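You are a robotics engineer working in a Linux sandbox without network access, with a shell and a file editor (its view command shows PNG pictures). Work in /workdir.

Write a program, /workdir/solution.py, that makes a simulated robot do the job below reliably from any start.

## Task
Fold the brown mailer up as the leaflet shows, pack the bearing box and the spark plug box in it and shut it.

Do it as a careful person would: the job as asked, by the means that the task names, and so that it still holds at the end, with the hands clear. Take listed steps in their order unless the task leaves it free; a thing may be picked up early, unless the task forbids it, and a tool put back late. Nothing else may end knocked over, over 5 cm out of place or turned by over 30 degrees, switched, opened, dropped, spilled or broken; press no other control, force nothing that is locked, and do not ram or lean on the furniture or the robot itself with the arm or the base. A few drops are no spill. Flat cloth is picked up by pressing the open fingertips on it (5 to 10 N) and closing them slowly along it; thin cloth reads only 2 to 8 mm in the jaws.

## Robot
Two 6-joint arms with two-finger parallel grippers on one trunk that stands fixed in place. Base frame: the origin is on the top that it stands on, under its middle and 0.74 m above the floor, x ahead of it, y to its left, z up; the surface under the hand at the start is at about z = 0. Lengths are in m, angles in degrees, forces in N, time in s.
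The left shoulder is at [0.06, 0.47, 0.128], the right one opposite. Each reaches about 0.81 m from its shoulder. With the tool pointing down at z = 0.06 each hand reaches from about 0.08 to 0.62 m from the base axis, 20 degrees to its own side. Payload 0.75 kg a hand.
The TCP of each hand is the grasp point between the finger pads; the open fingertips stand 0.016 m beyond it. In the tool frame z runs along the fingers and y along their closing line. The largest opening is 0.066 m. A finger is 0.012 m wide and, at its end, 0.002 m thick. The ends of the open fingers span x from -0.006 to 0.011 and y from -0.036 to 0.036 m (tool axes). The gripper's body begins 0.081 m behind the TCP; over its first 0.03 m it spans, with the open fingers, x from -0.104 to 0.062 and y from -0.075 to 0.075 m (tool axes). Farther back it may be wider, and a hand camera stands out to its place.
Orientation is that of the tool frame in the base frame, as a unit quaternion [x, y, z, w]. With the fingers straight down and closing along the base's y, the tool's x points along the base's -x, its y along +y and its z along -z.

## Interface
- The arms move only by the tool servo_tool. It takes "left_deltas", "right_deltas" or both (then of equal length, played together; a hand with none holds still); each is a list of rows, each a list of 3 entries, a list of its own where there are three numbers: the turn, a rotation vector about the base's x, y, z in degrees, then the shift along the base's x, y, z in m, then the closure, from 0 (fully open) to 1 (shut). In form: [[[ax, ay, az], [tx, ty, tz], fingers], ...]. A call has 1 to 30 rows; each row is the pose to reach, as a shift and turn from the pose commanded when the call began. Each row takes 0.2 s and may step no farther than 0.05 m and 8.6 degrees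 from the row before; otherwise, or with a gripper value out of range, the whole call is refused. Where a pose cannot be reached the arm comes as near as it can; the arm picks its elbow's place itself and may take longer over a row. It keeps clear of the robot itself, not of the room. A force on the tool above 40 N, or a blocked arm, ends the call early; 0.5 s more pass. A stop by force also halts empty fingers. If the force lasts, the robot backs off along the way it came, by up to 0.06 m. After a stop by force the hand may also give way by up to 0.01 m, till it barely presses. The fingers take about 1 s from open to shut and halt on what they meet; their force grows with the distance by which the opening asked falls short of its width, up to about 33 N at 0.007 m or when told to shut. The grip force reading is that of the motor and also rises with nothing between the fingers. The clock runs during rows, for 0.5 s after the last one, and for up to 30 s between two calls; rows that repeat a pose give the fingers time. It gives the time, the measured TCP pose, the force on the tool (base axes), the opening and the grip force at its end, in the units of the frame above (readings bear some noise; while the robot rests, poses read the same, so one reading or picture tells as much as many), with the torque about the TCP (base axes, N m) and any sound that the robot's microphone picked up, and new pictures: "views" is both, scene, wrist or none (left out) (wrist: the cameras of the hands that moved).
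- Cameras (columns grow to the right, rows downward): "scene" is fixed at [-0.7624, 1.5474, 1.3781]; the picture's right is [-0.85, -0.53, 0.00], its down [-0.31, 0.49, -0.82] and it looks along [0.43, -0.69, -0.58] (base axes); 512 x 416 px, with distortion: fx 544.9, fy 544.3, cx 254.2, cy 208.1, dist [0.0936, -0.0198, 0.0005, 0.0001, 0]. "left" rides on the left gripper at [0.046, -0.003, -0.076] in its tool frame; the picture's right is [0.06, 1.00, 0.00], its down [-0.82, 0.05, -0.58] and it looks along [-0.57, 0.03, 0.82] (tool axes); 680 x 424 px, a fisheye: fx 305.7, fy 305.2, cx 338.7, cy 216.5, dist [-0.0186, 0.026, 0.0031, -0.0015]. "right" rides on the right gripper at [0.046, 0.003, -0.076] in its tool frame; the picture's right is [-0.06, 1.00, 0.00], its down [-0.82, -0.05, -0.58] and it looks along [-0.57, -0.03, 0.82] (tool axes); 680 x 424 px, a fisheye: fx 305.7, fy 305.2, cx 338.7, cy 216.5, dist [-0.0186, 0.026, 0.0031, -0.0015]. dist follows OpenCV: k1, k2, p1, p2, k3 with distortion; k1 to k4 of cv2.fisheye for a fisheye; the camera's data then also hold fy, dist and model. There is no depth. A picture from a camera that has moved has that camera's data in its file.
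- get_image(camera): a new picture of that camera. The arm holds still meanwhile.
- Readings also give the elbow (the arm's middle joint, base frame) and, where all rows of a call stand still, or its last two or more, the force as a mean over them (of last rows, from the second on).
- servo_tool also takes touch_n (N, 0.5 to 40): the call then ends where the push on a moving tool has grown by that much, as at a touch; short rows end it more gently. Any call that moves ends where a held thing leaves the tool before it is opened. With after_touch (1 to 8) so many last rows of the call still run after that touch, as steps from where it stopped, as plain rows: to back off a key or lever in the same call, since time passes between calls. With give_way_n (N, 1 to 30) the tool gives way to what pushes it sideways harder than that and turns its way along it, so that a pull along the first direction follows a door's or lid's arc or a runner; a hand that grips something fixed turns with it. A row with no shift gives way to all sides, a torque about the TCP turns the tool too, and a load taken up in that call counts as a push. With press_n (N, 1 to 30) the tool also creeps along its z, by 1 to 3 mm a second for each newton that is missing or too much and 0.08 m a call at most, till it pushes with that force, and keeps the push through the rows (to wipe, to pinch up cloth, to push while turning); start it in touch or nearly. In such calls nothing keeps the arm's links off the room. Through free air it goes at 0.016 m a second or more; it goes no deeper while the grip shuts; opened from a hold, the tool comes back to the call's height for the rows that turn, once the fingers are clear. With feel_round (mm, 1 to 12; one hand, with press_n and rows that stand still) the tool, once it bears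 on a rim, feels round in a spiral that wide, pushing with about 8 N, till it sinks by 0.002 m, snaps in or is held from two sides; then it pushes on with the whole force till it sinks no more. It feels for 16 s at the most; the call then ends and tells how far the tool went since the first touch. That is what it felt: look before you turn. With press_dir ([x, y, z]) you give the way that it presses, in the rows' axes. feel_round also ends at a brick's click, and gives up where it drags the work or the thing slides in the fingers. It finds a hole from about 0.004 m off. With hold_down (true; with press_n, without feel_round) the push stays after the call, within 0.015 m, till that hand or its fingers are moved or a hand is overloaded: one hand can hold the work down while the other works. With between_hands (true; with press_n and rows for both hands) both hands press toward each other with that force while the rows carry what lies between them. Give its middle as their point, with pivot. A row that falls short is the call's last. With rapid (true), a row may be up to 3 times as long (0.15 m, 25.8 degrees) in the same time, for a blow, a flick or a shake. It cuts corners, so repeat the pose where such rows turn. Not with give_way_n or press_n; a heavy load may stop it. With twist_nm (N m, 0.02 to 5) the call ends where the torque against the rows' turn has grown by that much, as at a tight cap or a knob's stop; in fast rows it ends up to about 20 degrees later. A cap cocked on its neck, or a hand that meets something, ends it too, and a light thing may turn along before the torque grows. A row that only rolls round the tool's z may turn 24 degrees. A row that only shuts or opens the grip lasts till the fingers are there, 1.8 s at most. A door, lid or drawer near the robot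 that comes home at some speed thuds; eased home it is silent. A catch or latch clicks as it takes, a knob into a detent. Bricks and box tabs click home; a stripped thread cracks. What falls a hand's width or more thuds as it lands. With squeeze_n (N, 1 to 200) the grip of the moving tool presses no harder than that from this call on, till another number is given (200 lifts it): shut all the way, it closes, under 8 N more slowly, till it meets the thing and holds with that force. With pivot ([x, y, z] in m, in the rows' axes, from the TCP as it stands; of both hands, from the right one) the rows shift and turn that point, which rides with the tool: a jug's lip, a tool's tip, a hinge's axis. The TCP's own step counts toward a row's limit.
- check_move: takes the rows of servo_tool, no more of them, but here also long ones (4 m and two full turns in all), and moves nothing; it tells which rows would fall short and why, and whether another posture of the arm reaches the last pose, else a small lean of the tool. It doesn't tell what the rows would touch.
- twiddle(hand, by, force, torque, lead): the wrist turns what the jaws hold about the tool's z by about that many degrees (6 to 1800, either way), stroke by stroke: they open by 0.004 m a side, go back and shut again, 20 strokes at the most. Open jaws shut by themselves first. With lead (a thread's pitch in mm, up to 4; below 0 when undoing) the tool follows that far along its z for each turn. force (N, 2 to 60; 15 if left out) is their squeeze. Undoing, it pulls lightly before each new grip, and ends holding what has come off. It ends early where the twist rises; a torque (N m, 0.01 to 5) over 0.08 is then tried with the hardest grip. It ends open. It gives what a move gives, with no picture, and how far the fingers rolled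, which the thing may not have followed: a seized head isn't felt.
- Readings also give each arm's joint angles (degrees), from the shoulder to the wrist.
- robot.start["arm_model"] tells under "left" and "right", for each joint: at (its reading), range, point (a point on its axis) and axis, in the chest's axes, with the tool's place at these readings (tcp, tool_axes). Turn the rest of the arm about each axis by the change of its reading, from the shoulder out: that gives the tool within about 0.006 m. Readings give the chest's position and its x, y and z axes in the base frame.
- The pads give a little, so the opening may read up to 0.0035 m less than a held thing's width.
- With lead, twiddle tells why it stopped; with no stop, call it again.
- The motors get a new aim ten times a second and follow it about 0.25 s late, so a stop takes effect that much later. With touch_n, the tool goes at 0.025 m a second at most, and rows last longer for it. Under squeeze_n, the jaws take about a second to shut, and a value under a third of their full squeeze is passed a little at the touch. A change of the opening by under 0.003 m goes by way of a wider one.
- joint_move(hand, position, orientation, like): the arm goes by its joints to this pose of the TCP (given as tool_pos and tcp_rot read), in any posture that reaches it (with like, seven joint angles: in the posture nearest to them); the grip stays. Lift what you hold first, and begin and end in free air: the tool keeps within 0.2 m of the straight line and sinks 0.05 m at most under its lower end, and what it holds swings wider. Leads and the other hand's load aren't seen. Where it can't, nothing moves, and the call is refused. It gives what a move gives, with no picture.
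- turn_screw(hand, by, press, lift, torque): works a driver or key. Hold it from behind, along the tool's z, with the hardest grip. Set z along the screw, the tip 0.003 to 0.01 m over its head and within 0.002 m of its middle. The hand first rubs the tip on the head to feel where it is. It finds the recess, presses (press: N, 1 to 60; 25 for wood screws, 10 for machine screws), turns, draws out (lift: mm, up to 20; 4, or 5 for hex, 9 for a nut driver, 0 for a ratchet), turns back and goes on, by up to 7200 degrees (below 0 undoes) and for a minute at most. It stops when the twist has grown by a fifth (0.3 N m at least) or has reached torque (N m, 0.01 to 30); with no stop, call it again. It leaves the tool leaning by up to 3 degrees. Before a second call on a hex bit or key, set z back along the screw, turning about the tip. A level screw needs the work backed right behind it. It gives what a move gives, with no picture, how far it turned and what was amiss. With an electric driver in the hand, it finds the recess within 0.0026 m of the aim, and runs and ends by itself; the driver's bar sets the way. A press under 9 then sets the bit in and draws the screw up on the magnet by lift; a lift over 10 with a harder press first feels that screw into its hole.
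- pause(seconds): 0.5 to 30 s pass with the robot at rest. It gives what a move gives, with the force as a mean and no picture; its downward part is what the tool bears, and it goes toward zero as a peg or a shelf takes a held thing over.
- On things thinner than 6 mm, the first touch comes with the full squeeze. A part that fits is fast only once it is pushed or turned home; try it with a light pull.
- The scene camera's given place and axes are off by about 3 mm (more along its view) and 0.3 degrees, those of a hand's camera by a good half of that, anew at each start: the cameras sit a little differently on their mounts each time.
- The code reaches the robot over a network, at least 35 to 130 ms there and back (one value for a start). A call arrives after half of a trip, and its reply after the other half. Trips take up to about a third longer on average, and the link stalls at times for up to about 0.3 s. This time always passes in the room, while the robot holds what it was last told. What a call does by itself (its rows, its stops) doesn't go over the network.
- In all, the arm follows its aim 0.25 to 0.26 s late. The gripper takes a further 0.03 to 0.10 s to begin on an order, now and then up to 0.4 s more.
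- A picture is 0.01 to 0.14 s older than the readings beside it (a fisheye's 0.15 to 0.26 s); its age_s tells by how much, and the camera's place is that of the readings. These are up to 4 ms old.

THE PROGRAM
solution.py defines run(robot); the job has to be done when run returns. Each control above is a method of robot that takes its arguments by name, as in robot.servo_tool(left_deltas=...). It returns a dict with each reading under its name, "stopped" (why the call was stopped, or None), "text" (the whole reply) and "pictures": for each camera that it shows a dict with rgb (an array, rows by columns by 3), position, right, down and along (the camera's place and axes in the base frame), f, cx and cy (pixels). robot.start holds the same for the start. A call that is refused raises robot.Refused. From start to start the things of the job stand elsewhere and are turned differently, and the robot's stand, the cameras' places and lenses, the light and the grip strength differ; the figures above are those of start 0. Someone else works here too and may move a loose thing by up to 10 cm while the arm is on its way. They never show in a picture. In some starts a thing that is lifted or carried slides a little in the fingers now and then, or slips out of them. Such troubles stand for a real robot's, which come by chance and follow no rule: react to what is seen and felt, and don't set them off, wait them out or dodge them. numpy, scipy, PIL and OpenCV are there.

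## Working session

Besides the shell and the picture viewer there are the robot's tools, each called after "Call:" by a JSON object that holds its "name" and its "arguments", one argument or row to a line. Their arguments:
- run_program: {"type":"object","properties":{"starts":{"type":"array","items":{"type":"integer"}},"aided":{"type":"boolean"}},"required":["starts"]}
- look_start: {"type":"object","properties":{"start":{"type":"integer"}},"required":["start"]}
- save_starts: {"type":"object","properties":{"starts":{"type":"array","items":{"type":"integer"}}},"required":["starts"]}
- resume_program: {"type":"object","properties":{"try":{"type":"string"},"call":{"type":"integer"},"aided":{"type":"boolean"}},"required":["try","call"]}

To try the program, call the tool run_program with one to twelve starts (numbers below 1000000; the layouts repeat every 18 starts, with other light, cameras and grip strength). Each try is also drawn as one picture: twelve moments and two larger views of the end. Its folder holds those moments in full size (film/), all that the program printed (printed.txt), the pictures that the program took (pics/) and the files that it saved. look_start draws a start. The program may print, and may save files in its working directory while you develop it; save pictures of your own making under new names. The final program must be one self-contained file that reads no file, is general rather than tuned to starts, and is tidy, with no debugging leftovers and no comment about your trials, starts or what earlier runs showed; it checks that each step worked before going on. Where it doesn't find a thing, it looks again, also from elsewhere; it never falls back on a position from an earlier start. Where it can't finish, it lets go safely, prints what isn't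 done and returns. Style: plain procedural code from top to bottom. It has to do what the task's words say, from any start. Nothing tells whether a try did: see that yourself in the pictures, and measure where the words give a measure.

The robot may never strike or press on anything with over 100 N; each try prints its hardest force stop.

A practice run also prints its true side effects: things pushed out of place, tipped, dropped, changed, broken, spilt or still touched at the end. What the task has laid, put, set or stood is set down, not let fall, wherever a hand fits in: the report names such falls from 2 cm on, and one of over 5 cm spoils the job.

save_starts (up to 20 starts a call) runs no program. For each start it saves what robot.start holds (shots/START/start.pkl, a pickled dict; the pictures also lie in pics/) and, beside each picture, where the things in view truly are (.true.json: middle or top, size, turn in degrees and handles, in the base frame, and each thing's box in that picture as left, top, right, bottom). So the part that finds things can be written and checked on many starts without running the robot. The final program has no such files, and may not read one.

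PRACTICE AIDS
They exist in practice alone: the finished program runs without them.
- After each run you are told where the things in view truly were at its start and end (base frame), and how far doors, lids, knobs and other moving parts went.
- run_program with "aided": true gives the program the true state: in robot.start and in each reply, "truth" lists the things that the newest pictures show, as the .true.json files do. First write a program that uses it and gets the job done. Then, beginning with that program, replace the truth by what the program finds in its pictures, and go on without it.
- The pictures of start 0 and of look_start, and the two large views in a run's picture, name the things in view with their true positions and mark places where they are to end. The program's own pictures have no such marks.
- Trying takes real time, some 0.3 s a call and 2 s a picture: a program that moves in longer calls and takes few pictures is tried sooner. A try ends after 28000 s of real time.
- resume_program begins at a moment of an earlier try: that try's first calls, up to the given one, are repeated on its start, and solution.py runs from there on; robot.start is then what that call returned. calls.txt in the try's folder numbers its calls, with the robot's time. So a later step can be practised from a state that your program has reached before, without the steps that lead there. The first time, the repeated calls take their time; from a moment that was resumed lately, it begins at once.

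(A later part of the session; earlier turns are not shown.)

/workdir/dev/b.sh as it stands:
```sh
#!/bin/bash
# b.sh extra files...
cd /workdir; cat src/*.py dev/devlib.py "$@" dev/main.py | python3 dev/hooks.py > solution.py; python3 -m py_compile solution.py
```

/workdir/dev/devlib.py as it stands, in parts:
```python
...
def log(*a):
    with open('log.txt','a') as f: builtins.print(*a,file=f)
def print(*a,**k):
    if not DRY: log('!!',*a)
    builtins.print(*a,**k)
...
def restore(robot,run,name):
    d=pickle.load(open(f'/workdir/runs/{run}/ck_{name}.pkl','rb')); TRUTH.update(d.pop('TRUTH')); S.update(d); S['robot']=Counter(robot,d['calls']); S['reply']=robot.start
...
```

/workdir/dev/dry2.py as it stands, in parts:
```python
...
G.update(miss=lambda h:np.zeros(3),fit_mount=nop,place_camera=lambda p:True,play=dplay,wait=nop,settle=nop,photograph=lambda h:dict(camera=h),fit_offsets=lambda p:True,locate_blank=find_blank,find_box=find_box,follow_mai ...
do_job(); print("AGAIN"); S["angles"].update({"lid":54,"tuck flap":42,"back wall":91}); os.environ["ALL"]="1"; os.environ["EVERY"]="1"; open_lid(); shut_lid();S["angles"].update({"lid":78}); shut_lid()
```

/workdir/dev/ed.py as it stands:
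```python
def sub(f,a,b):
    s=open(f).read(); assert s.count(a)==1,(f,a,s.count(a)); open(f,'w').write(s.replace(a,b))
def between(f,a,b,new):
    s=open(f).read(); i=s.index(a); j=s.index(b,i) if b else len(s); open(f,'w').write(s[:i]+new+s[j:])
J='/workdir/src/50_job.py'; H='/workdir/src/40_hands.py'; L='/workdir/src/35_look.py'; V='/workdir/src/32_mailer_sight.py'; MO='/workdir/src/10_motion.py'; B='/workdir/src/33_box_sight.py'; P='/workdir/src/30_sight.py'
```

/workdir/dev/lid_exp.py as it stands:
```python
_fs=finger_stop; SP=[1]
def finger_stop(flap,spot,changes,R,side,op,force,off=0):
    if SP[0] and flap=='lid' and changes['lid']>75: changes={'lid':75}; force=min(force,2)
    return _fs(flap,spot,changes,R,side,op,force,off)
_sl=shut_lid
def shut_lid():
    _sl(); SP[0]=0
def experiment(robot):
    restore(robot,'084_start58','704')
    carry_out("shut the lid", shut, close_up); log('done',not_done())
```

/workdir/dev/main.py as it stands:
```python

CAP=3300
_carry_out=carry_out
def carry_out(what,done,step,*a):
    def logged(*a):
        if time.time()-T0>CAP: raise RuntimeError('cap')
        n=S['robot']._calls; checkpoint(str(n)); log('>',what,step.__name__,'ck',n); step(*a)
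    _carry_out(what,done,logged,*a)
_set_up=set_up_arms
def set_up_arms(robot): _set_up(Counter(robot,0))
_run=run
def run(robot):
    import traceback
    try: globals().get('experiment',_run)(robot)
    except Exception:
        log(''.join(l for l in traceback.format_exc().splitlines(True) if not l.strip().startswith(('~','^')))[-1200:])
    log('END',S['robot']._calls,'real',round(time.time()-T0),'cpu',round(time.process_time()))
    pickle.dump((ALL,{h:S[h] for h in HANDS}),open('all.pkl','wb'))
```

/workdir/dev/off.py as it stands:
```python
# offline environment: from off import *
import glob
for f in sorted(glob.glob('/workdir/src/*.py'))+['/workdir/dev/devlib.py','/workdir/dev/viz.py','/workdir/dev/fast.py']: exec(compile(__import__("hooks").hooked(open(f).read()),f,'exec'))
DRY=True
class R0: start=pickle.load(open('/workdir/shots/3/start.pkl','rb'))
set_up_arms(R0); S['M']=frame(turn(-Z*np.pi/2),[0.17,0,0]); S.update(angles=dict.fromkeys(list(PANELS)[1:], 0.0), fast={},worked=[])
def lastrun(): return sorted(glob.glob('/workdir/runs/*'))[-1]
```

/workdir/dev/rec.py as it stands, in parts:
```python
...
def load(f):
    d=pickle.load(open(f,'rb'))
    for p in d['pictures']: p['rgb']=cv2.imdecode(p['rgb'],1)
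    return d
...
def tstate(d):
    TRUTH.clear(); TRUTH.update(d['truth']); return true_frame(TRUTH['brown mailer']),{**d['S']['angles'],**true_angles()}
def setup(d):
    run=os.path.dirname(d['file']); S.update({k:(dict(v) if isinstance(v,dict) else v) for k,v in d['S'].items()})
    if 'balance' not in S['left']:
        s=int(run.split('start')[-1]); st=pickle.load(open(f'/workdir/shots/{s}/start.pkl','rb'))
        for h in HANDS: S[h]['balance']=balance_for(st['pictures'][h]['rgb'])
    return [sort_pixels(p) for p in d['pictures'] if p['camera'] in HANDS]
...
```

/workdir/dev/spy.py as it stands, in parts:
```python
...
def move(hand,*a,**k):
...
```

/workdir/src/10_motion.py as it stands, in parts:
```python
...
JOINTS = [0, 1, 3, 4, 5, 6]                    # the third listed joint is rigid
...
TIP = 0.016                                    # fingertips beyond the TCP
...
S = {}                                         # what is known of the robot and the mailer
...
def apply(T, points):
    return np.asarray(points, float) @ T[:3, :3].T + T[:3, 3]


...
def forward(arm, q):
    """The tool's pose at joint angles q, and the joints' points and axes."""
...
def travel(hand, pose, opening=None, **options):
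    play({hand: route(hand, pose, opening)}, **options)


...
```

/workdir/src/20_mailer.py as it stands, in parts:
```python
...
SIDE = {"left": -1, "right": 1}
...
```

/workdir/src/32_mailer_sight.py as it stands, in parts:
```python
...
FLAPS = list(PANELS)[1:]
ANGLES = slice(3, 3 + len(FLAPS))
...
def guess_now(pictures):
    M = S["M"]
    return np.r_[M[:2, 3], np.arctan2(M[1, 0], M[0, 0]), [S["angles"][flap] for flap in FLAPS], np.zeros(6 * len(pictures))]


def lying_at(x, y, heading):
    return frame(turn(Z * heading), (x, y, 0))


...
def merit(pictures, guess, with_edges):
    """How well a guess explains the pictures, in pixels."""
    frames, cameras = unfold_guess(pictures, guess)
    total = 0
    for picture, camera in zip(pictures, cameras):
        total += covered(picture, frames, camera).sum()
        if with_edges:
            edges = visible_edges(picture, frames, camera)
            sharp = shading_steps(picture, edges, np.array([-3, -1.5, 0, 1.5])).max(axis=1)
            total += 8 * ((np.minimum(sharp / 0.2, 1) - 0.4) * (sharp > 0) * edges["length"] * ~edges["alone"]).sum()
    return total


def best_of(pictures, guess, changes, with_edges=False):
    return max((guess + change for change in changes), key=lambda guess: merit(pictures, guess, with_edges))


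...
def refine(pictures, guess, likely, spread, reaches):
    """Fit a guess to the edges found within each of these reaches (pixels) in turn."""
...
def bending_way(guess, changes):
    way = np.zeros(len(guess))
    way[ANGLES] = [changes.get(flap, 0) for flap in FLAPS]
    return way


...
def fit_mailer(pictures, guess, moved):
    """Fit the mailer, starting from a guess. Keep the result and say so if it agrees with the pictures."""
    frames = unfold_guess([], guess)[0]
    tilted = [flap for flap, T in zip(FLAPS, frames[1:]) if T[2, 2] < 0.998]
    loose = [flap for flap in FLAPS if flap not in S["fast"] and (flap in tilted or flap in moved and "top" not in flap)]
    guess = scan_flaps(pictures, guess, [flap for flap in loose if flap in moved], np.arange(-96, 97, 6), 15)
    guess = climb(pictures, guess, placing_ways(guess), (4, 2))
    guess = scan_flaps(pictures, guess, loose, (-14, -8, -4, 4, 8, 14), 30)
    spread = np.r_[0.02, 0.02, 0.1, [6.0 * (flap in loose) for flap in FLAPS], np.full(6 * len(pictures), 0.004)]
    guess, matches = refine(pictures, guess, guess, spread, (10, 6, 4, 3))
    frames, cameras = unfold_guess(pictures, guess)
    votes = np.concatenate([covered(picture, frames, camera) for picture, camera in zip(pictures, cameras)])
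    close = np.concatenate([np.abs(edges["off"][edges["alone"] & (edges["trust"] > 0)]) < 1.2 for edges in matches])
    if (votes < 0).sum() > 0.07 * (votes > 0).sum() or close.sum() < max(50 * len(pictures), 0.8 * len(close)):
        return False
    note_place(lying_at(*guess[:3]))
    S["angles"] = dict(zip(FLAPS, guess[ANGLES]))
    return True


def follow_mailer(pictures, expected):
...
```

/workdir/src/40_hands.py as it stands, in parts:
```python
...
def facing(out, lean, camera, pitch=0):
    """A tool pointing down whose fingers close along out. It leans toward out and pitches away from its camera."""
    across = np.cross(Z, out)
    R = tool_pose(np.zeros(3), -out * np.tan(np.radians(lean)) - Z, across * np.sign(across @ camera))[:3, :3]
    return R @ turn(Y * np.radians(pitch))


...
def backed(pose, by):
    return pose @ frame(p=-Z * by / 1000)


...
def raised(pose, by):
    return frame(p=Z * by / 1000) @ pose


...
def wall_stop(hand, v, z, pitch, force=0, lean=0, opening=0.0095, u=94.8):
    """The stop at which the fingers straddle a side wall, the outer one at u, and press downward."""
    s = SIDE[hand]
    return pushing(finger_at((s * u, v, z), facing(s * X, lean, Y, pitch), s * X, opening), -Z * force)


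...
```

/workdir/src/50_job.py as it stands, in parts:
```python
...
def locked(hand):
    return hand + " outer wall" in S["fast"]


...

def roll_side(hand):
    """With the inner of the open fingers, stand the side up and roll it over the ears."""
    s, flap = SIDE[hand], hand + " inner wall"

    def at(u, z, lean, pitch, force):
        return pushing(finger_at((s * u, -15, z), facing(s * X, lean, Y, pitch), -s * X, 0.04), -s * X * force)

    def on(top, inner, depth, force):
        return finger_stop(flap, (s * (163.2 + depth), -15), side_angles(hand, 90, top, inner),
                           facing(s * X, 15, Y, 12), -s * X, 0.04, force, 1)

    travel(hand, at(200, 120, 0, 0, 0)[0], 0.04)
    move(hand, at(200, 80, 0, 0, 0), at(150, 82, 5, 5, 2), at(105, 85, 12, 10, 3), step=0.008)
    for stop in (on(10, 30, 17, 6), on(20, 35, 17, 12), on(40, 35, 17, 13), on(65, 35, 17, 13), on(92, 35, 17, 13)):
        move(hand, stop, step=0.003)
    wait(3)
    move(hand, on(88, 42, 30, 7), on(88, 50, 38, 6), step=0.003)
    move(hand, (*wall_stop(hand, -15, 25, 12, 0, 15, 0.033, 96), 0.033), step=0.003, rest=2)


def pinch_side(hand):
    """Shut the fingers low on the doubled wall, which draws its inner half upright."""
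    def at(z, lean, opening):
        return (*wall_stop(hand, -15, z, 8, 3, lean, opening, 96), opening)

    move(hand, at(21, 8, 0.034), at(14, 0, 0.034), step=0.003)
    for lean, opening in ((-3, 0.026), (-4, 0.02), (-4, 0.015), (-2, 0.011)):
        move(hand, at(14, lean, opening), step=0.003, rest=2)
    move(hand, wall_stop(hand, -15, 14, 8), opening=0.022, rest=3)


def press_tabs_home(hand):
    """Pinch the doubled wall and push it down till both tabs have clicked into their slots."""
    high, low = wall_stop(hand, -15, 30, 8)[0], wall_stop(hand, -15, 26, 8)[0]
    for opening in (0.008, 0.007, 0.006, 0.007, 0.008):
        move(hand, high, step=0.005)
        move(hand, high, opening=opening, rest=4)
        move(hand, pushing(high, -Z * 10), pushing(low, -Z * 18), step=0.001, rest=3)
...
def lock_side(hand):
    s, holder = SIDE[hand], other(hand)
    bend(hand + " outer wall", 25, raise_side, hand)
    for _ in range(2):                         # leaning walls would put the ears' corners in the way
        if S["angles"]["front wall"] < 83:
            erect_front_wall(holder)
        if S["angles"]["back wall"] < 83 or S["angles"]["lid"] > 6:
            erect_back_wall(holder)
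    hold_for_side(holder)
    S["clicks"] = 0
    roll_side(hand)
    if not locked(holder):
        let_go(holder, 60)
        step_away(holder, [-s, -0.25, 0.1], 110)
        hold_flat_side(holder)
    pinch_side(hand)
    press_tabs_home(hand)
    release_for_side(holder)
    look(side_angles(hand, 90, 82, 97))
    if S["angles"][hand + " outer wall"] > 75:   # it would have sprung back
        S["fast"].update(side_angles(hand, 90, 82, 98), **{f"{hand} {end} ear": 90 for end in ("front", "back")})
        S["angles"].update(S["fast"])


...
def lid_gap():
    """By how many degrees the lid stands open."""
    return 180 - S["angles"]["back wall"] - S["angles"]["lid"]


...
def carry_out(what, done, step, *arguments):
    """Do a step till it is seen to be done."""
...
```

View /workdir/view/a.png

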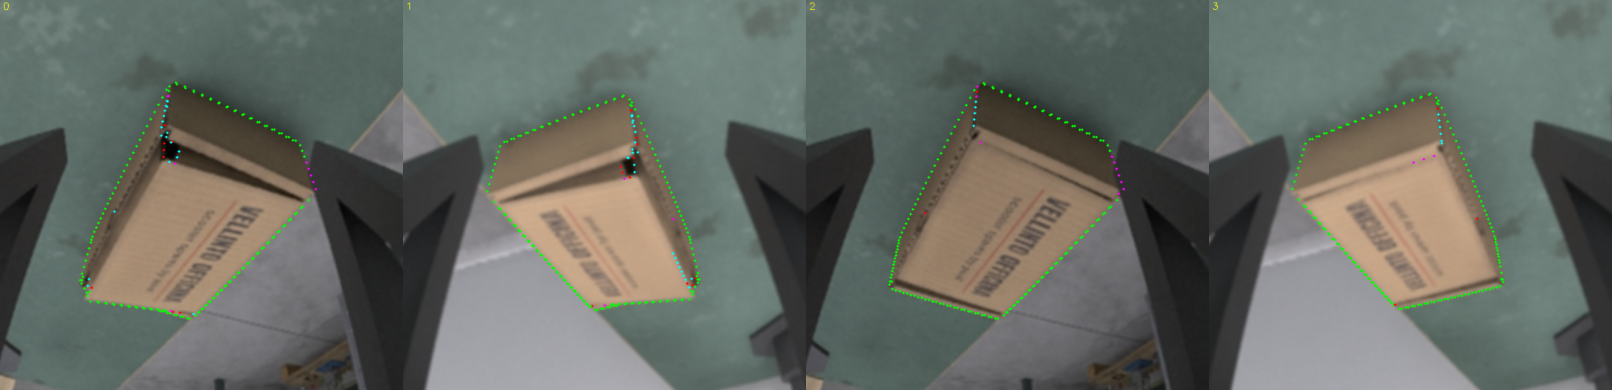

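```bash
cd /workdir; python3 - <<'E'
import sys; sys.path.insert(0,'/workdir/dev')
from ed import *
sub(V,'''    total = 0
    for picture, camera in zip(pictures, cameras):
''','''    sunk = guess[ANGLES] @ np.isin(FLAPS, ("back wall", "lid")) - 182      # the lid cannot go down into the mailer
    total = -1000 * max(sunk, 0)
    for picture, camera in zip(pictures, cameras):
''')
E
cd dev; cat > t64.py <<'E'
from rec import *
for run in sys.argv[1:]:
  for r in sorted(glob.glob('/workdir/runs/'+run)):
    fs=sorted(glob.glob(r+'/rec_*.pkl'))
    if not fs: continue
    f=fs[-1]; d=load(f); d['file']=f; P=setup(d); M,A=tstate(d); ex=d['args'][0]
    if 'tuck flap' not in ex: continue
    ok=follow_mailer(P,ex)
    print(r[-12:],ok,'true gap',round(180-A['lid']-A['back wall']),'got',round(lid_gap()),'tuck',round(A['tuck flap']),round(S['angles']['tuck flap']),'bw',round(S['angles']['back wall']),S['fit'][1:])
E
OMP_NUM_THREADS=1 python3 t64.py 088* 087* '080*' '084*' '07*'
```

```text
/088_start58 True true gap 10 got 10 tuck 98 118 bw 92 (np.float64(0.018662562954672637), np.int64(322), 325)
/087_start58 True true gap -2 got 1 tuck 88 105 bw 91 (np.float64(0.018298519227520973), np.int64(313), 315)
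/080_start36 True true gap -2 got 4 tuck 87 114 bw 90 (np.float64(0.021912463243610042), np.int64(339), 344)
/080_start37 True true gap -2 got 5 tuck 88 90 bw 91 (np.float64(0.023078028452363845), np.int64(330), 339)
/080_start38 True true gap -2 got -3 tuck 88 104 bw 92 (np.float64(0.01971274891279469), np.int64(318), 320)
/080_start40 True true gap -2 got 1 tuck 87 107 bw 91 (np.float64(0.019595200717649697), np.int64(323), 325)
/080_start42 True true gap -2 got -4 tuck 88 107 bw 92 (np.float64(0.018721330275229358), np.int64(316), 320)
/080_start43 True true gap -2 got 5 tuck 88 90 bw 91 (np.float64(0.026088458880442294), np.int64(330), 339)
/080_start45 True true gap -2 got 2 tuck 87 113 bw 91 (np.float64(0.01714824659178599), np.int64(318), 323)
/080_start47 True true gap -2 got -2 tuck 88 101 bw 92 (np.float64(0.016859522929519803), np.int64(320), 321)
/080_start49 True true gap -2 got -3 tuck 88 107 bw 91 (np.float64(0.020313785570403156), np.int64(318), 321)
/080_start51 True true gap -2 got 5 tuck 88 90 bw 91 (np.float64(0.020772356568440793), np.int64(327), 335)
/080_start52 True true gap -2 got -2 tuck 88 103 bw 92 (np.float64(0.02064312374389894), np.int64(315), 317)
/080_start53 True true gap -2 got 5 tuck 88 89 bw 91 (np.float64(0.02308574706051047), np.int64(329), 340)
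/084_start56 True true gap 35 got 36 tuck -2 -1 bw 87 (np.float64(0.02027121098209562), np.int64(361), 374)
/084_start58 True true gap 34 got 34 tuck 42 41 bw 92 (np.float64(0.01488821513963864), np.int64(327), 332)
/084_start64 True true gap 36 got 36 tuck 37 37 bw 88 (np.float64(0.013431489652146357), np.int64(308), 318)
/074_start12 True true gap -2 got 5 tuck 88 90 bw 91 (np.float64(0.020637845499645643), np.int64(327), 341)
/074_start17 True true gap -2 got 1 tuck 88 101 bw 91 (np.float64(0.021408045977011493), np.int64(318), 319)
s/074_start3 True true gap -2 got -3 tuck 88 90 bw 91 (np.float64(0.01958939264328486), np.int64(300), 316)
/075_start22 True true gap 92 got 91 tuck 48 48 bw 86 (np.float64(0.017731773177317733), np.int64(306), 317)
/075_start23 True true gap -2 got 4 tuck 88 113 bw 92 (np.float64(0.018640319384208865), np.int64(330), 335)
/075_start26 True true gap -2 got 1 tuck 87 107 bw 91 (np.float64(0.016516516516516516), np.int64(324), 326)
/075_start28 True true gap -2 got 2 tuck 87 108 bw 91 (np.float64(0.014679364363800292), np.int64(318), 322)
/075_start29 True true gap -2 got -1 tuck 88 86 bw 91 (np.float64(0.015539927404718693), np.int64(352), 356)
/075_start31 True true gap 92 got 92 tuck 50 50 bw 86 (np.float64(0.018123187230899493), np.int64(330), 339)
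/075_start32 True true gap -2 got 0 tuck 87 108 bw 90 (np.float64(0.016439127375087965), np.int64(318), 321)
```

```bash
cd /workdir; python3 - <<'E'
import sys; sys.path.insert(0,'/workdir/dev')
from ed import *
sub(V,'''    sunk = guess[ANGLES] @ np.isin(FLAPS, ("back wall", "lid")) - 182      # the lid cannot go down into the mailer
    total = -1000 * max(sunk, 0)
''','''    total = 1000 * min(gap_of(guess) + 2, 0)   # the lid cannot sink into the mailer
''')
sub(V,'''def lying_at(''','''def gap_of(guess):
    """By how many degrees the lid stands open."""
    return 180 - guess[ANGLES] @ np.isin(FLAPS, ("back wall", "lid"))


def lying_at(''')
sub(V,'''    guess, matches = refine(pictures, guess, guess, spread, (10, 6, 4, 3))
''','''    guess, matches = refine(pictures, guess, guess, spread, (10, 6, 4, 3))
    if gap_of(guess) < 15:                     # only its outline tells a shut lid from one that is ajar
        guess = best_of(pictures, guess, [bending_way(guess, {"lid": gap_of(guess) - gap}) for gap in (0, 8, 11, 14)])
''')
sub(J,'''    """By how many degrees the lid stands open."""
    return 180 - S["angles"]["back wall"] - S["angles"]["lid"]''','''    return gap_of(guess_now([]))''')
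E
cd dev; OMP_NUM_THREADS=1 python3 t64.py 088* 087* '080*' '084*' '07*' | cut -c1-70; cat > t65.py <<'E'
from off import *
for run in sorted(glob.glob('/workdir/runs/080*')+glob.glob('/workdir/runs/08[478]*')):
    A,arms=pickle.load(open(run+'/all.pkl','rb'))
    for i,(n,k,names,goals,M,r) in enumerate(A):
        if k=='pause' and any('shut_lid' in x for x in names):
            h='left'; q=np.radians(r[h+'_joint angles'])[JOINTS]; T=forward(arms[h],q+arms[h]['offset'])[0]
            e=[2.75e-3,0.032,TIP] if (M[:3,1]@T[:3,1])>0 else [2.75e-3,-0.032,TIP]
            print(run[-11:],n,'miss',(1000*(apply(T,Z*TIP)-apply(goals[h],Z*TIP))).round(1),'finger z',round(1000*apply(T,e)[2],1))
E
OMP_NUM_THREADS=1 python3 t65.py
```

```text
/088_start58 True true gap 10 got 8 tuck 98 118 bw 92 (np.float64(0.01
/087_start58 True true gap -2 got 0 tuck 88 105 bw 91 (np.float64(0.01
/080_start36 True true gap -2 got 0 tuck 87 114 bw 90 (np.float64(0.02
/080_start37 True true gap -2 got 0 tuck 88 90 bw 91 (np.float64(0.022
/080_start38 True true gap -2 got 0 tuck 88 104 bw 92 (np.float64(0.01
/080_start40 True true gap -2 got 0 tuck 87 107 bw 91 (np.float64(0.01
/080_start42 True true gap -2 got 0 tuck 88 107 bw 92 (np.float64(0.01
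/080_start43 True true gap -2 got 0 tuck 88 90 bw 91 (np.float64(0.025
/080_start45 True true gap -2 got 0 tuck 87 113 bw 91 (np.float64(0.01
/080_start47 True true gap -2 got 0 tuck 88 101 bw 92 (np.float64(0.01
/080_start49 True true gap -2 got 0 tuck 88 107 bw 91 (np.float64(0.02
/080_start51 True true gap -2 got 0 tuck 88 90 bw 91 (np.float64(0.019
/080_start52 True true gap -2 got 0 tuck 88 103 bw 92 (np.float64(0.02
/080_start53 True true gap -2 got 0 tuck 88 89 bw 91 (np.float64(0.021
/084_start56 True true gap 35 got 36 tuck -2 -1 bw 87 (np.float64(0.02
/084_start58 True true gap 34 got 34 tuck 42 41 bw 92 (np.float64(0.01
/084_start64 True true gap 36 got 36 tuck 37 37 bw 88 (np.float64(0.01
/074_start12 True true gap -2 got 0 tuck 88 90 bw 91 (np.float64(0.019
/074_start17 True true gap -2 got 0 tuck 88 101 bw 91 (np.float64(0.02
s/074_start3 True true gap -2 got 0 tuck 88 90 bw 91 (np.float64(0.019
/075_start22 True true gap 92 got 91 tuck 48 48 bw 86 (np.float64(0.01
/075_start23 True true gap -2 got 0 tuck 88 113 bw 92 (np.float64(0.01
/075_start26 True true gap -2 got 0 tuck 87 107 bw 91 (np.float64(0.01
/075_start28 True true gap -2 got 0 tuck 87 108 bw 91 (np.float64(0.01
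/075_start29 True true gap -2 got 0 tuck 88 86 bw 91 (np.float64(0.016
/075_start31 True true gap 92 got 92 tuck 50 50 bw 86 (np.float64(0.01
/075_start32 True true gap -2 got 0 tuck 87 108 bw 90 (np.float64(0.01
080_start36 608 miss [ 1.9  3.4 -2.1] finger z 65.0
080_start37 591 miss [ 0.3  4.1 -0.8] finger z 66.0
080_start38 629 miss [ 0.2  3.2 -0.5] finger z 66.5
080_start40 617 miss [ 1.8  4.  -1.5] finger z 65.3
080_start42 618 miss [ 1.   3.6 -1. ] finger z 66.1
080_start43 630 miss [ 1.1  3.2 -2.6] finger z 64.3
080_start45 617 miss [ 1.3  4.9 -2.2] finger z 64.7
080_start47 637 miss [ 0.2  4.1 -2.4] finger z 64.5
080_start49 610 miss [ 0.2  3.  -0.9] finger z 66.0
080_start51 634 miss [-0.4  4.2 -1.3] finger z 65.7
080_start52 614 miss [ 0.7  3.4 -1.8] finger z 65.4
080_start53 608 miss [ 1.4  4.1 -0.6] finger z 66.4
084_start56 738 miss [-2.2  2.2  3.1] finger z 70.1
084_start56 770 miss [1.1 2.3 3.4] finger z 70.7
084_start56 816 miss [-1.4  3.2  2.9] finger z 70.1
084_start58 696 miss [-1.8  2.4  3.3] finger z 70.3
084_start58 727 miss [1.4 2.3 3.1] finger z 70.4
084_start58 756 miss [-2.2  1.9  3.6] finger z 70.7
084_start58 788 miss [-2.5  1.8  3.1] finger z 70.1
084_start64 659 miss [-1.8  2.4  2.3] finger z 69.3
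084_start64 690 miss [-1.3  2.4  2.6] finger z 69.6
084_start64 719 miss [-1.8  2.2  2.4] finger z 69.3
084_start64 748 miss [-1.9  2.6  2.1] finger z 69.1
087_start58 748 miss [ 0.3  3.5 -1.3] finger z 65.8
088_start58 747 miss [-0.8  0.5 -1.9] finger z 80.7
```

```bash
cd /workdir; dev/b.sh dev/aided.py dev/spy.py dev/lid_exp.py
```

```text
(no output)
```

Call:
{"name": "resume_program", "arguments": {
  "try": "084_start58",
  "call": 704,
  "aided": true
}}

```text
start 58: the program ran to its end; ended at 1778 s after 68 calls; force stops 0; side effects: none; picture: runs/089_start58/film.png
truly, at the start (base frame, m): brown mailer middle [0.175, 0.114, 0.002], turned 61.0 degrees; bearing box middle [0.279, 0.446, 0.009], turned -125.0 degrees; brown mailer inside top [0.172, 0.116, 0.003], turned 61.0 degrees; spark plug box middle [0.076, -0.227, 0.011], turned 62.0 degrees; brown mailer right inner wall middle [0.27, 0.283, 0.002], turned to 0.0 degrees (shut 90.0, open 0.0); brown mailer right wall top middle [0.254, 0.253, 0.002], turned to 0.0 degrees (shut 90.0, open 0.0); brown mailer right outer wall middle [0.236, 0.223, 0.002], turned to -0.0 degrees (shut 90.0, open 0.0); brown mailer right back ear middle [0.156, 0.257, 0.002], turned to 0.0 degrees (shut 90.0, open 0.0); brown mailer right front ear middle [0.307, 0.172, 0.002], turned to -0.0 degrees (shut 90.0, open 0.0); brown mailer right lid wing middle [0.075, 0.292, 0.002], turned to 0.0 degrees (shut 90.0, open 0.0); brown mailer back wall middle [0.098, 0.157, 0.002], turned to -0.0 degrees (shut 90.0, open 0.0); brown mailer front wall middle [0.252, 0.071, 0.002], turned to 0.0 degrees (shut 90.0, open 0.0); brown mailer lid middle [0.023, 0.2, 0.002], turned to -0.0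 degrees (shut 90.0, open 0.0); brown mailer tuck flap middle [-0.049, 0.24, 0.002], turned to -0.0 degrees (shut 90.0, open 0.0)
truly, at the end (base frame, m): brown mailer left wall top middle [0.253, 0.106, 0.065], turned to 83.0 degrees (shut 90.0, open 0.0); brown mailer right wall top middle [0.252, -0.075, 0.065], turned to 82.1 degrees (shut 90.0, open 0.0); brown mailer left lid wing middle [0.254, 0.097, 0.039], turned to 91.4 degrees (shut 90.0, open 0.0); brown mailer left outer wall middle [0.253, 0.109, 0.033], turned to 89.6 degrees (shut 90.0, open 0.0); brown mailer left inner wall middle [0.253, 0.102, 0.034], turned to 96.3 degrees (shut 90.0, open 0.0); brown mailer right outer wall middle [0.252, -0.078, 0.033], turned to 89.6 degrees (shut 90.0, open 0.0); brown mailer right lid wing middle [0.253, -0.066, 0.039], turned to 91.9 degrees (shut 90.0, open 0.0); brown mailer right inner wall middle [0.252, -0.071, 0.034], turned to 97.2 degrees (shut 90.0, open 0.0); brown mailer lid middle [0.253, 0.015, 0.062], turned to 91.2 degrees (shut 90.0, open 0.0); brown mailer front wall middle [0.196, 0.016, 0.033], turned to 89.1 degrees (shut 90.0, open 0.0); brown mailer tuck flap middle [0.199, 0.016, 0.032], turned to 88.4 degrees (shut 90.0, open 0.0); brown mailer back wall middle [0.308, 0.015, 0.033], turned to 91.2 degrees (shut 90.0, open 0.0)
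truly, parts that move: brown mailer right inner wall turns from 90 (shut) to 0 (open) degrees: 0 at the start, 0 to 97.5 on the way, 97.2 at the end; brown mailer right wall top turns from 90 (shut) to 0 (open) degrees: 0 at the start, 0 to 82.1 on the way, 82.1 at the end; brown mailer right outer wall turns from 90 (shut) to 0 (open) degrees: -0 at the start, -0 to 90.2 on the way, 89.6 at the end; brown mailer right back ear turns from 90 (shut) to 0 (open) degrees: 0 at the start, 0 to 89.5 on the way, 89.5 at the end; brown mailer right front ear turns from 90 (shut) to 0 (open) degrees: -0 at the start, -0 to 89.7 on the way, 89.6 at the end; brown mailer right lid wing turns from 90 (shut) to 0 (open) degrees: 0 at the start, 0 to 92 on the way, 91.9 at the end; brown mailer back wall turns from 90 (shut) to 0 (open) degrees: -0 at the start, -0 to 91.2 on the way, 91.2 at the end; brown mailer front wall turns from 90 (shut) to 0 (open) degrees: 0 at the start, 0 to 90.9 on the way, 89.1 at the end
```

```bash
cd /workdir; cut -c1-200 runs/089*/log.txt | tail -n +14; cat dev/side_exp.py | head -40; grep -n "ck " runs/080_start36/log.txt | cut -c1-80
```

```text
      .shut_li l745 [72 108 92 92 91 91] tip 19 -25 79 F 3 -2 3 op 56/1 M 2 3 2 t0
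      .shut_li l747 [79 99 92 92 90 91] tip 18 -40 80 F -5 -1 0 op 62/0 M 2 3 2 t0
      .shut_li l750 [79 99 91 92 90 91] tip 20 -40 82 F 4 2 -1 op 62/0 M 1 3 2 t0
  shut_lid n=756 t=1742 (251,16,-90) e(-1,-2,-0.4) [2% 328/334] lid=80 tf=123/99 llw=105/91 rlw=107/92
> shut the lid close_up ck 756
      .shut_li l763 [91 88 91 92 89 91] tip 16 -40 66 F -6 -2 14 op 62/0 M 1 1 2 t0
      .shut_li l766 [91 88 91 92 89 91] tip 20 -42 69 F 0 -1 -1 op 62/0 M 1 1 2 t0
  shut_lid n=772 t=1778 (250,16,-90) [2% 317/323] lid=88/91 tf=104/88 llw=112/91 rlw=121/92
done []
END 772 real 141 cpu 4
def raise_side(h):
    s=SIDE[h]; flap=f'{h} inner wall'; W=lambda t='': DRY or sidelog(h,t)
    R=facing(s*X,22,-Y)@turn(Y*np.radians(10)); expect('inner','bench')
    lift_edge(h,flap,(224.5*s,0),s*X,R,50,15,4,0); W('lifted')
    R=facing(s*X,38,-Y)@turn(Y*np.radians(5))
    def st(o,al,f,depth=18): return hook_stop(flap,(224.5*s,0),s*X,R,side_angles(h,o,al/5,al*0.8),depth,f)
    move(h,finger_at((242*s,0,25),R,s*X,0.03),finger_at((240*s,0,4),R,s*X,0.03),finger_at((207*s,0,4),R,s*X,0.03),step=0.005); W()
    move(h,*[st(*x) for x in ((2,30,2),(10,40,3),(30,52,3),(50,58,3),(70,62,3))],step=0.006); W()
    wait(4)
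    move(h,st(55,52,1),st(40,42,0),st(25,32,0),step=0.008)
    move(h,backed(S[h]['goal'],50)); W('raised')
def roll_side(h):
    s=SIDE[h]; o=other(h); W=lambda t='': DRY or sidelog(h,t)
    def A(u,z,lean,front,op,f=(0,0,0)): return (*pushing(finger_at((s*u,-15,z),pitched(h,lean,front),-s*X,op),np.array(f,float)*[s,1,1]),op)
    def B(t,i,d,lean,op,f,front=12):
        T=panel_frames(side_angles(h,90,t,i))[f'{h} inner wall']; p=apply(T,[s*(163.2+d),0,-1])
        return A(s*p[0],p[2],lean,front,op,T[:3,2]*f*[s,1,1])
    move(h,raised(backed(S[h]['goal'],30),30))
    st=A(200,80,0,0,0.04)
    travel(h,raised(st[0],40),opening=0.04); move(h,st,step=0.01)
    expect(f'{h} inner',f'{h} wall top',f'{h} outer',**{f'{h}_outer_wall':90,f'{h}_wall_top':8,f'{h}_inner_wall':80})
    move(h,A(150,82,5,5,0.04,(-2,0,0)),A(105,85,12,10,0.04,(-3,0,0)),step=0.008); W()
    for t,i,f in ((10,30,6),(20,35,12),(40,35,13),(65,35,13),(92,35,13)):
        move(h,B(t,i,17,15,0.04,f),step=0.003); W()
    wait(3)
    move(h,B(88,42,30,15,0.04,7),B(88,50,38,15,0.04,6),step=0.003); W()
    checkpoint('p')
def lock_side(h):
    s=SIDE[h]; W=lambda t='': DRY or sidelog(h,t)
    def C(z,lean,op,f=3,u=96): 
        st=pinch_stop(h,lean,max(op,0.008),z=z,v=-15,front=8,u=u,f=(0,0,-f)); return (*st[:2],op)
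    def K(z,lean,f=0): return C(z,lean,0.0095,f,94.8)[:2]
    expect('wall','ear')
    move(h,C(22,8,0.04),C(14,0,0.034),step=0.003); W()
    for op,l in ((0.026,-3),(0.02,-4),(0.015,-4),(0.011,-2)):
        attempt(move,h,C(14,l,op),step=0.003,rest=2); W(op)
    for k in range(2):
        move(h,K(14,0),opening=0.022,rest=3); move(h,K(28,0),step=0.005); W('up')
        attempt(move,h,K(28,0),opening=0,rest=8,squeeze_n=4); W('pinch')
        attempt(move,h,K(28,0,8),K(22,0,12),step=0.001,rest=3); W('down')
3:> move the bearing box aside put_aside ck 22
6:> move the spark plug box aside put_aside ck 36
10:> fold the back wall start_back_wall ck 53
15:> fold the front wall raise_front_wall ck 89
23:> fold the back wall raise_back_wall ck 130
26:> fold the right back ear fold_ear ck 157
29:> fold the right front ear fold_ear ck 184
31:> fold the left back ear fold_ear ck 201
33:> fold the left front ear fold_ear ck 219
35:> lock the right side lock_side ck 237
36:> fold the right outer wall raise_side ck 237
63:    329 click, click 
65:> lock the left side lock_side ck 344
66:> fold the left outer wall raise_side ck 344
88:    409 click, click 
90:> pack the bearing box pack ck 425
93:  pack n=443 t=1034 (252,4,-90) e(-4,-1,0.5) [2% 324/346] 
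94:> pack the spark plug box pack ck 443
97:  pack n=463 t=1079 (253,4,-90) e(-4,-0,0.5) [2% 323/344] 
98:> fold the right lid wing bend_wing ck 463
105:> fold the right lid wing flatten_wing ck 490
111:> fold the left lid wing bend_wing ck 513
118:> fold the left lid wing flatten_wing ck 541
124:> fold the tuck flap bend_tuck ck 562
129:  bend_tuck n=585 t=1334 (253,2,-91) e(-4,-1,0.9) [2% 328/343] lid=3? tf=50
130:> shut the lid shut_lid ck 585
```

```bash
cd /workdir; python3 - <<'E'
import sys; sys.path.insert(0,'/workdir/dev')
from ed import *
sub(J,'''    move(hand, on(88, 42, 30, 7), on(88, 50, 38, 6), step=0.003)
    move(hand, (*wall_stop(hand, -15, 25, 12, 0, 15, 0.033, 96), 0.033), step=0.003, rest=2)

''','''    move(hand, on(88, 42, 30, 7), on(88, 50, 38, 6), step=0.003)


def curled(hand):
    return S["angles"][hand + " wall top"] + S["angles"][hand + " inner wall"] > 60


def catch_side(hand):
    """With the outer finger, stand up a side that has been rolled before and has sprung back."""
    s, flap = SIDE[hand], hand + " outer wall"

    def at(angle, force, off=1):
        R = facing(s * X, 15 + 0.6 * (90 - angle), Y, 12)
        return finger_stop(flap, (s * 145, -15), {flap: angle}, R, s * X, 0.04, force, off)

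    begin = at(S["angles"][flap], 0, 12)
    travel(hand, backed(begin[0], 70), 0.04)
    move(hand, begin, step=0.01)
    move(hand, *[at(angle, 3) for angle in np.linspace(S["angles"][flap], 90, 4)], step=0.004)

''')
sub(J,'''    roll_side(hand)
    if not locked''','''    if curled(hand):
        catch_side(hand)
    else:
        roll_side(hand)
    move(hand, (*wall_stop(hand, -15, 25, 12, 0, 15, 0.033, 96), 0.033), step=0.003, rest=2)
    if not locked''')
sub('/workdir/dev/spy.py',"SPY={","SPY={'catch_side':'wall','pinch_side':'wall','lock_side':'wall','press_tabs_home':'wall',")
E
cat > dev/side2_exp.py <<'E'
_pt=press_tabs_home; SP={'left':1,'right':1}
def press_tabs_home(hand):
    if not SP[hand]: return _pt(hand)
    SP[hand]=0; log('FAULT no press'); high=wall_stop(hand,-15,30,8)[0]
    move(hand, high, opening=0.045, rest=3); move(hand, raised(high, 90), step=0.012)
def experiment(robot):
    restore(robot,'080_start36','237')
    for hand in ("right", "left"):
        carry_out(f"lock the {hand} side", lambda: locked(hand), lock_side, hand)
E
cd dev; sed 's/^do_job()$/G["close_up"]=G["pack"]=lambda *a:(_ for _ in ()).throw(KeyError()) \ntry: do_job()\nexcept KeyError: pass\nprint("AGAIN"); os.environ["ALL"]="1"; os.environ["EVERY"]="1"\nfor h in HANDS: S["angles"].update(side_angles(h,50,35,75)); look(); lock_side(h)/' dry.py > dry2.py; OMP_NUM_THREADS=1 LIM=12 python3 dry2.py 3 2>&1 | sed -n '/AGAIN/,$p' | cut -c1-200 | grep "catch\|lock_side\|UNRE"; cd ..; dev/b.sh dev/aided.py dev/spy.py dev/side2_exp.py
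```

```text
l catch_side 362 catch_side  [  57  -18  142   30   18 -144]
l catch_side 363 catch_side finger+1/liw:10@100 q5=8 [  60   -2  138   54    8 -167]
l catch_side 364 catch_side finger-1/lwt:-8@27 finger+1/liw:-7@67 finger-1/low:7@27 q5=8 lim6=4 [  69   10  111   -9   42 -103]
l lock_side 407 lock_side finger-1/liw:-4@10 root-1/lwt:5@100 root-1/low:9@100 [  69   12  114  -10   36 -102]
l lock_side 415 look  [ 69 -16 112  -1  72   1]
r lock_side 415 look  [ 69 -15 111  -1  72   2]
r catch_side 362 catch_side  [  56  -19  143   31   19 -146]
r catch_side 363 catch_side finger-1/riw:10@100 q5=8 lim6=4 [  59   -3  139   57    8 -170]
r catch_side 364 catch_side finger+1/rwt:-8@27 finger-1/riw:-7@67 finger+1/row:7@27 q5=9 lim6=0 [  69    8  112   -9   41 -104]
r lock_side 407 lock_side finger+1/riw:-4@10 root+1/rwt:5@100 root+1/row:9@100 [  69   11  115  -10   36 -102]
l lock_side 415 look  [ 69 -16 112  -1  72   1]
r lock_side 415 look  [ 69 -15 111  -1  72   2]
```

```bash
cd /workdir; python3 - <<'E'
import sys; sys.path.insert(0,'/workdir/dev')
from ed import *
sub(J,'''        R = facing(s * X, 15 + 0.6 * (90 - angle), Y, 12)
        return finger_stop(flap, (s * 145, -15), {flap: angle}, R, s * X, 0.04, force, off)
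''','''        lean, u = (np.interp(angle, (50, 90), ends) for ends in ((26, 15), (151, 144)))
        return finger_stop(flap, (s * u, -15), {flap: angle}, facing(s * X, lean, Y, 12), s * X, 0.04, force, off)
''')
E
cd dev; OMP_NUM_THREADS=1 LIM=12 python3 dry2.py 3 2>&1 | sed -n '/AGAIN/,$p' | cut -c1-200 | grep "catch\|lock_side\|UNRE"; cd ..; dev/b.sh dev/aided.py dev/spy.py dev/side2_exp.py
```

```text
l catch_side 362 catch_side  [  63  -13  130    1   34 -114]
l catch_side 363 catch_side finger+1/liw:-3@100 [  64    0  130    1   22 -114]
l catch_side 364 catch_side finger-1/liw:-5@87 finger-1/lwt:-3@27 [  69   10  111   -9   42 -103]
l lock_side 407 lock_side finger-1/liw:-4@10 root-1/lwt:5@100 root-1/low:9@100 [  69   12  114  -10   36 -102]
l lock_side 415 look  [ 69 -16 112  -1  72   1]
r lock_side 415 look  [ 69 -15 111  -1  72   2]
r catch_side 362 catch_side  [  63  -14  131    1   34 -115]
r catch_side 363 catch_side finger-1/riw:-3@100 [  63   -1  131    1   21 -116]
r catch_side 364 catch_side finger+1/riw:-5@87 finger+1/rwt:-3@27 [  69    9  113   -9   41 -104]
r lock_side 407 lock_side finger+1/riw:-4@10 root+1/rwt:5@100 root+1/row:9@100 [  69   11  115  -10   36 -102]
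l lock_side 415 look  [ 69 -16 112  -1  72   1]
r lock_side 415 look  [ 69 -15 111  -1  72   2]
```

Call:
{"name": "resume_program", "arguments": {
  "try": "080_start36",
  "call": 237,
  "aided": true
}}

```text
start 36: the program ran to its end; ended at 965 s after 190 calls; force stops 0; side effects: none; picture: runs/090_start36/film.png
truly, at the start (base frame, m): brown mailer middle [0.187, 0.042, 0.002], turned -97.0 degrees; bearing box middle [0.244, -0.221, 0.009], turned 7.0 degrees; brown mailer inside top [0.191, 0.041, 0.003], turned -97.0 degrees; spark plug box middle [0.025, 0.25, 0.011], turned 33.0 degrees; brown mailer right lid wing middle [0.348, -0.084, 0.002], turned to 0.0 degrees (shut 90.0, open 0.0); brown mailer right back ear middle [0.259, -0.083, 0.002], turned to 0.0 degrees (shut 90.0, open 0.0); brown mailer lid middle [0.361, 0.021, 0.002], turned to -0.0 degrees (shut 90.0, open 0.0); brown mailer back wall middle [0.275, 0.031, 0.002], turned to -0.0 degrees (shut 90.0, open 0.0); brown mailer tuck flap middle [0.443, 0.011, 0.002], turned to -0.0 degrees (shut 90.0, open 0.0); brown mailer left lid wing middle [0.374, 0.125, 0.002], turned to 0.0 degrees (shut 90.0, open 0.0); mailer leaflet middle [0.574, -0.048, 0.133], turned -93.0 degrees; brown mailer left back ear middle [0.287, 0.145, 0.002], turned to 0.0 degrees (shut 90.0, open 0.0); brown mailer right outer wall middle [0.172, -0.082, 0.002], turned to -0.0 degrees (shut 90.0, open 0.0); brown mailer right wall top middle [0.168, -0.117, 0.002], turned to 0.0 degrees (shut 90.0, open 0.0); brown mailer left inner wall middle [0.211, 0.234, 0.002], turned to 0.0 degrees (shut 90.0, open 0.0); brown mailer right inner wall middle [0.164, -0.151, 0.002],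 turned to 0.0 degrees (shut 90.0, open 0.0)
truly, at the end (base frame, m): brown mailer middle [0.255, 0.0, 0.002], turned -91.0 degrees; bearing box middle [0.205, -0.349, 0.009], turned -91.0 degrees; brown mailer inside top [0.259, 0.0, 0.003], turned -91.0 degrees; spark plug box middle [0.215, 0.342, 0.011], turned 179.0 degrees; brown mailer left wall top middle [0.256, 0.09, 0.065], turned to 80.9 degrees (shut 90.0, open 0.0); brown mailer right lid wing middle [0.319, -0.107, 0.12], turned to 0.8 degrees (shut 90.0, open 0.0); brown mailer left lid wing middle [0.322, 0.104, 0.119], turned to 0.4 degrees (shut 90.0, open 0.0); brown mailer right wall top middle [0.253, -0.091, 0.065], turned to 81.9 degrees (shut 90.0, open 0.0); brown mailer left outer wall middle [0.256, 0.093, 0.033], turned to 89.6 degrees (shut 90.0, open 0.0); brown mailer left inner wall middle [0.256, 0.086, 0.035], turned to 98.4 degrees (shut 90.0, open 0.0); brown mailer right outer wall middle [0.253, -0.094, 0.033], turned to 89.6 degrees (shut 90.0, open 0.0); brown mailer right inner wall middle [0.253, -0.087, 0.035], turned to 97.4 degrees (shut 90.0, open 0.0); brown mailer left back ear middle [0.29, 0.089, 0.033], turned to 89.5 degrees (shut 90.0, open 0.0); brown mailer right back ear middle [0.287, -0.091, 0.033], turned to 89.5 degrees (shut 90.0, open 0.0); brown mailer tuck flap middle [0.328, -0.001, 0.201], turned to -0.6 degrees (shut 90.0, open 0.0); brown mailer lid middle [0.321, -0.001, 0.119], turned to -1.0 degrees (shut 90.0, open 0.0)
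truly, parts that move: brown mailer right lid wing turns from 90 (shut) to 0 (open) degrees: 0 at the start, 0 to 5.4 on the way, 0.8 at the end; brown mailer right back ear turns from 90 (shut) to 0 (open) degrees: 0 at the start, -20.8 to 151.3 on the way, 89.5 at the end; brown mailer lid turns from 90 (shut) to 0 (open) degrees: -0 at the start, -12.2 to 28.4 on the way, -1 at the end; brown mailer back wall turns from 90 (shut) to 0 (open) degrees: -0 at the start, -0 to 145.3 on the way, 85.9 at the end; brown mailer tuck flap turns from 90 (shut) to 0 (open) degrees: -0 at the start, -2 to -0 on the way, -0.6 at the end; brown mailer left lid wing turns from 90 (shut) to 0 (open) degrees: 0 at the start, 0 to 2.1 on the way, 0.4 at the end; brown mailer left back ear turns from 90 (shut) to 0 (open) degrees: 0 at the start, -20.8 to 150 on the way, 89.5 at the end; brown mailer right outer wall turns from 90 (shut) to 0 (open) degrees: -0 at the start, -0.2 to 90.5 on the way, 89.6 at the end
```

```bash
cd /workdir; grep -v "raise_s \|roll_si" runs/090*/log.txt | cut -c1-170 | head -120
```

```text
> lock the right side lock_side ck 237
> fold the right outer wall raise_side ck 237
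  raise_side n=271 t=698 (254,1,-90) e(-4,-0,1.2) [2% 327/333] fw=87? bw=73? lid=11? lfe=88 lbe=86 rfe=87 rbe=87 row=48
      .erect_b l281 [10 -1 1 1 88 74] tip -71 76 79 F -1 -4 1 op 2/26 M 4 0 2 t0
      .erect_b l283 [-12 -1 1 1 88 92] tip -71 57 82 F -2 0 1 op 2/26 M 4 0 2 t0
      .erect_b l285 [-1 -1 0 1 88 86] tip -69 60 82 F 1 -3 1 op 8/1 M 4 0 2 t0
      .erect_b l287 [-1 -1 0 1 88 86] tip -70 60 82 F 2 1 0 op 40/0 M 4 0 2 t0
  erect_back_wall n=293 t=744 (254,1,-90) e(-4,-0,0.3) [2% 348/360] bw=86? lid=-2?
      .lock_si r314 [89 94 53 89 89 88 86 -1] tip 79 -15 27 F 0 1 -3 op 33/0 M 4 0 2 t0
      .pinch_s r324 [89 97 60 89 89 88 86 -1] tip 80 -15 11 F 6 -2 0 op 34/0 M 4 0 2 t0
      .pinch_s r326 [89 95 67 89 89 88 86 -1] tip 82 -16 12 F -11 3 9 op 27/5 M 4 0 2 t0
      .pinch_s r328 [90 79 88 90 90 88 86 -1] tip 84 -15 12 F 0 0 3 op 22/10 M 4 0 2 t0
      .pinch_s r330 [90 71 102 90 90 88 86 -1] tip 87 -15 12 F -5 1 6 op 16/6 M 4 0 2 t0
    331  stopped in row 3 (right hand): the held thing left the tool; the commanded pose is now the measured one
    333 click, click 
      .pinch_s r334 [90 80 99 90 90 88 86 -1] tip 90 -15 13 F 1 0 -1 op 11/1 M 4 0 2 t0
      .pinch_s r336 [90 80 99 90 90 88 86 -1] tip 87 -15 13 F -5 2 -5 op 22/0 M 4 0 2 t0
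FAULT no press
      .press_t r338 [90 80 99 90 90 88 86 -1] tip 90 -15 24 F -9 5 -2 op 45/0 M 4 0 2 t0
  lock_side n=344 t=831 (254,-1,-90) e(-3,-0,1.1) [2% 318/362] rbe=82/90 row=83/90 rwt=74/80 riw=88/99
> lock the left side lock_side ck 344
> fold the left outer wall raise_side ck 344
  raise_side n=379 t=890 (254,1,-90) e(-4,-0,0.9) [2% 327/342] fw=90? low=48 lwt=9/1 liw=-6/1
      .lock_si l402 [89 93 54 90 89 91 86 -1] tip -80 -15 28 F 0 0 -1 op 34/0 M 5 -1 2 t0
      .pinch_s l404 [89 97 58 90 89 91 86 -1] tip -78 -16 12 F -1 -1 0 op 34/1 M 5 -1 2 t0
      .pinch_s l406 [89 96 65 90 89 91 86 -1] tip -81 -16 12 F 3 0 2 op 27/6 M 5 -1 2 t0
    407  stopped in row 5 (left hand): the held thing left the tool; the commanded pose is now the measured one
      .pinch_s l410 [89 80 89 90 89 91 86 -1] tip -85 -15 12 F -5 -1 -1 op 21/6 M 5 -1 2 t0
    411  stopped in row 4 (left hand): the held thing left the tool; the commanded pose is now the measured one
    412 click, click 
      .pinch_s l414 [90 80 99 90 90 91 86 -1] tip -87 -14 15 F -1 1 -1 op 15/0 M 5 0 2 t0
      .pinch_s l416 [90 81 98 90 90 91 86 -1] tip -89 -16 11 F 8 2 -3 op 11/0 M 6 0 2 t0
      .pinch_s l418 [90 81 98 90 90 91 86 -1] tip -88 -15 15 F 7 2 -1 op 22/0 M 6 0 2 t0
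FAULT no press
      .press_t l420 [90 81 98 90 90 91 86 -1] tip -88 -16 29 F 1 0 -5 op 45/0 M 6 0 2 t0
  lock_side n=427 t=964 (254,4,-90) e(-4,-1,0.9) [2% 338/358] lbe=82/90 low=88 lwt=64/81 liw=88/98
END 427 real 712 cpu 10
```

```bash
cd /workdir; cat > dev/side2_exp.py <<'E'
_pt=press_tabs_home; _ps=pinch_side; SP={'left':1,'right':1}
def pinch_side(hand):
    if not SP[hand]: return _ps(hand)
    move(hand,(*wall_stop(hand, -15, 14, 8, 3, -3, 0.026, 96), 0.026), step=0.003, rest=2)
def press_tabs_home(hand):
    if not SP[hand]: return _pt(hand)
    SP[hand]=0; log('FAULT no press'); high=wall_stop(hand,-15,30,8)[0]
    move(hand, high, opening=0.045, rest=3); move(hand, raised(high, 90), step=0.012)
def experiment(robot):
    restore(robot,'080_start36','237')
    for hand in ("right", "left"):
        carry_out(f"lock the {hand} side", lambda: locked(hand), lock_side, hand)
E
python3 - <<'E'
import sys; sys.path.insert(0,'/workdir/dev')
from ed import *
sub(J,'''" outer wall"] > 75:   # it would''','''" outer wall"] > 70:   # else it has''')
sub(J,'else it has have sprung back','else it has sprung back')
E
grep -n "sprung back" src/50_job.py; dev/b.sh dev/aided.py dev/spy.py dev/side2_exp.py
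```

```text
354:    """With the outer finger, stand up a side that has been rolled before and has sprung back."""
416:    if S["angles"][hand + " outer wall"] > 70:   # else it has sprung back
```

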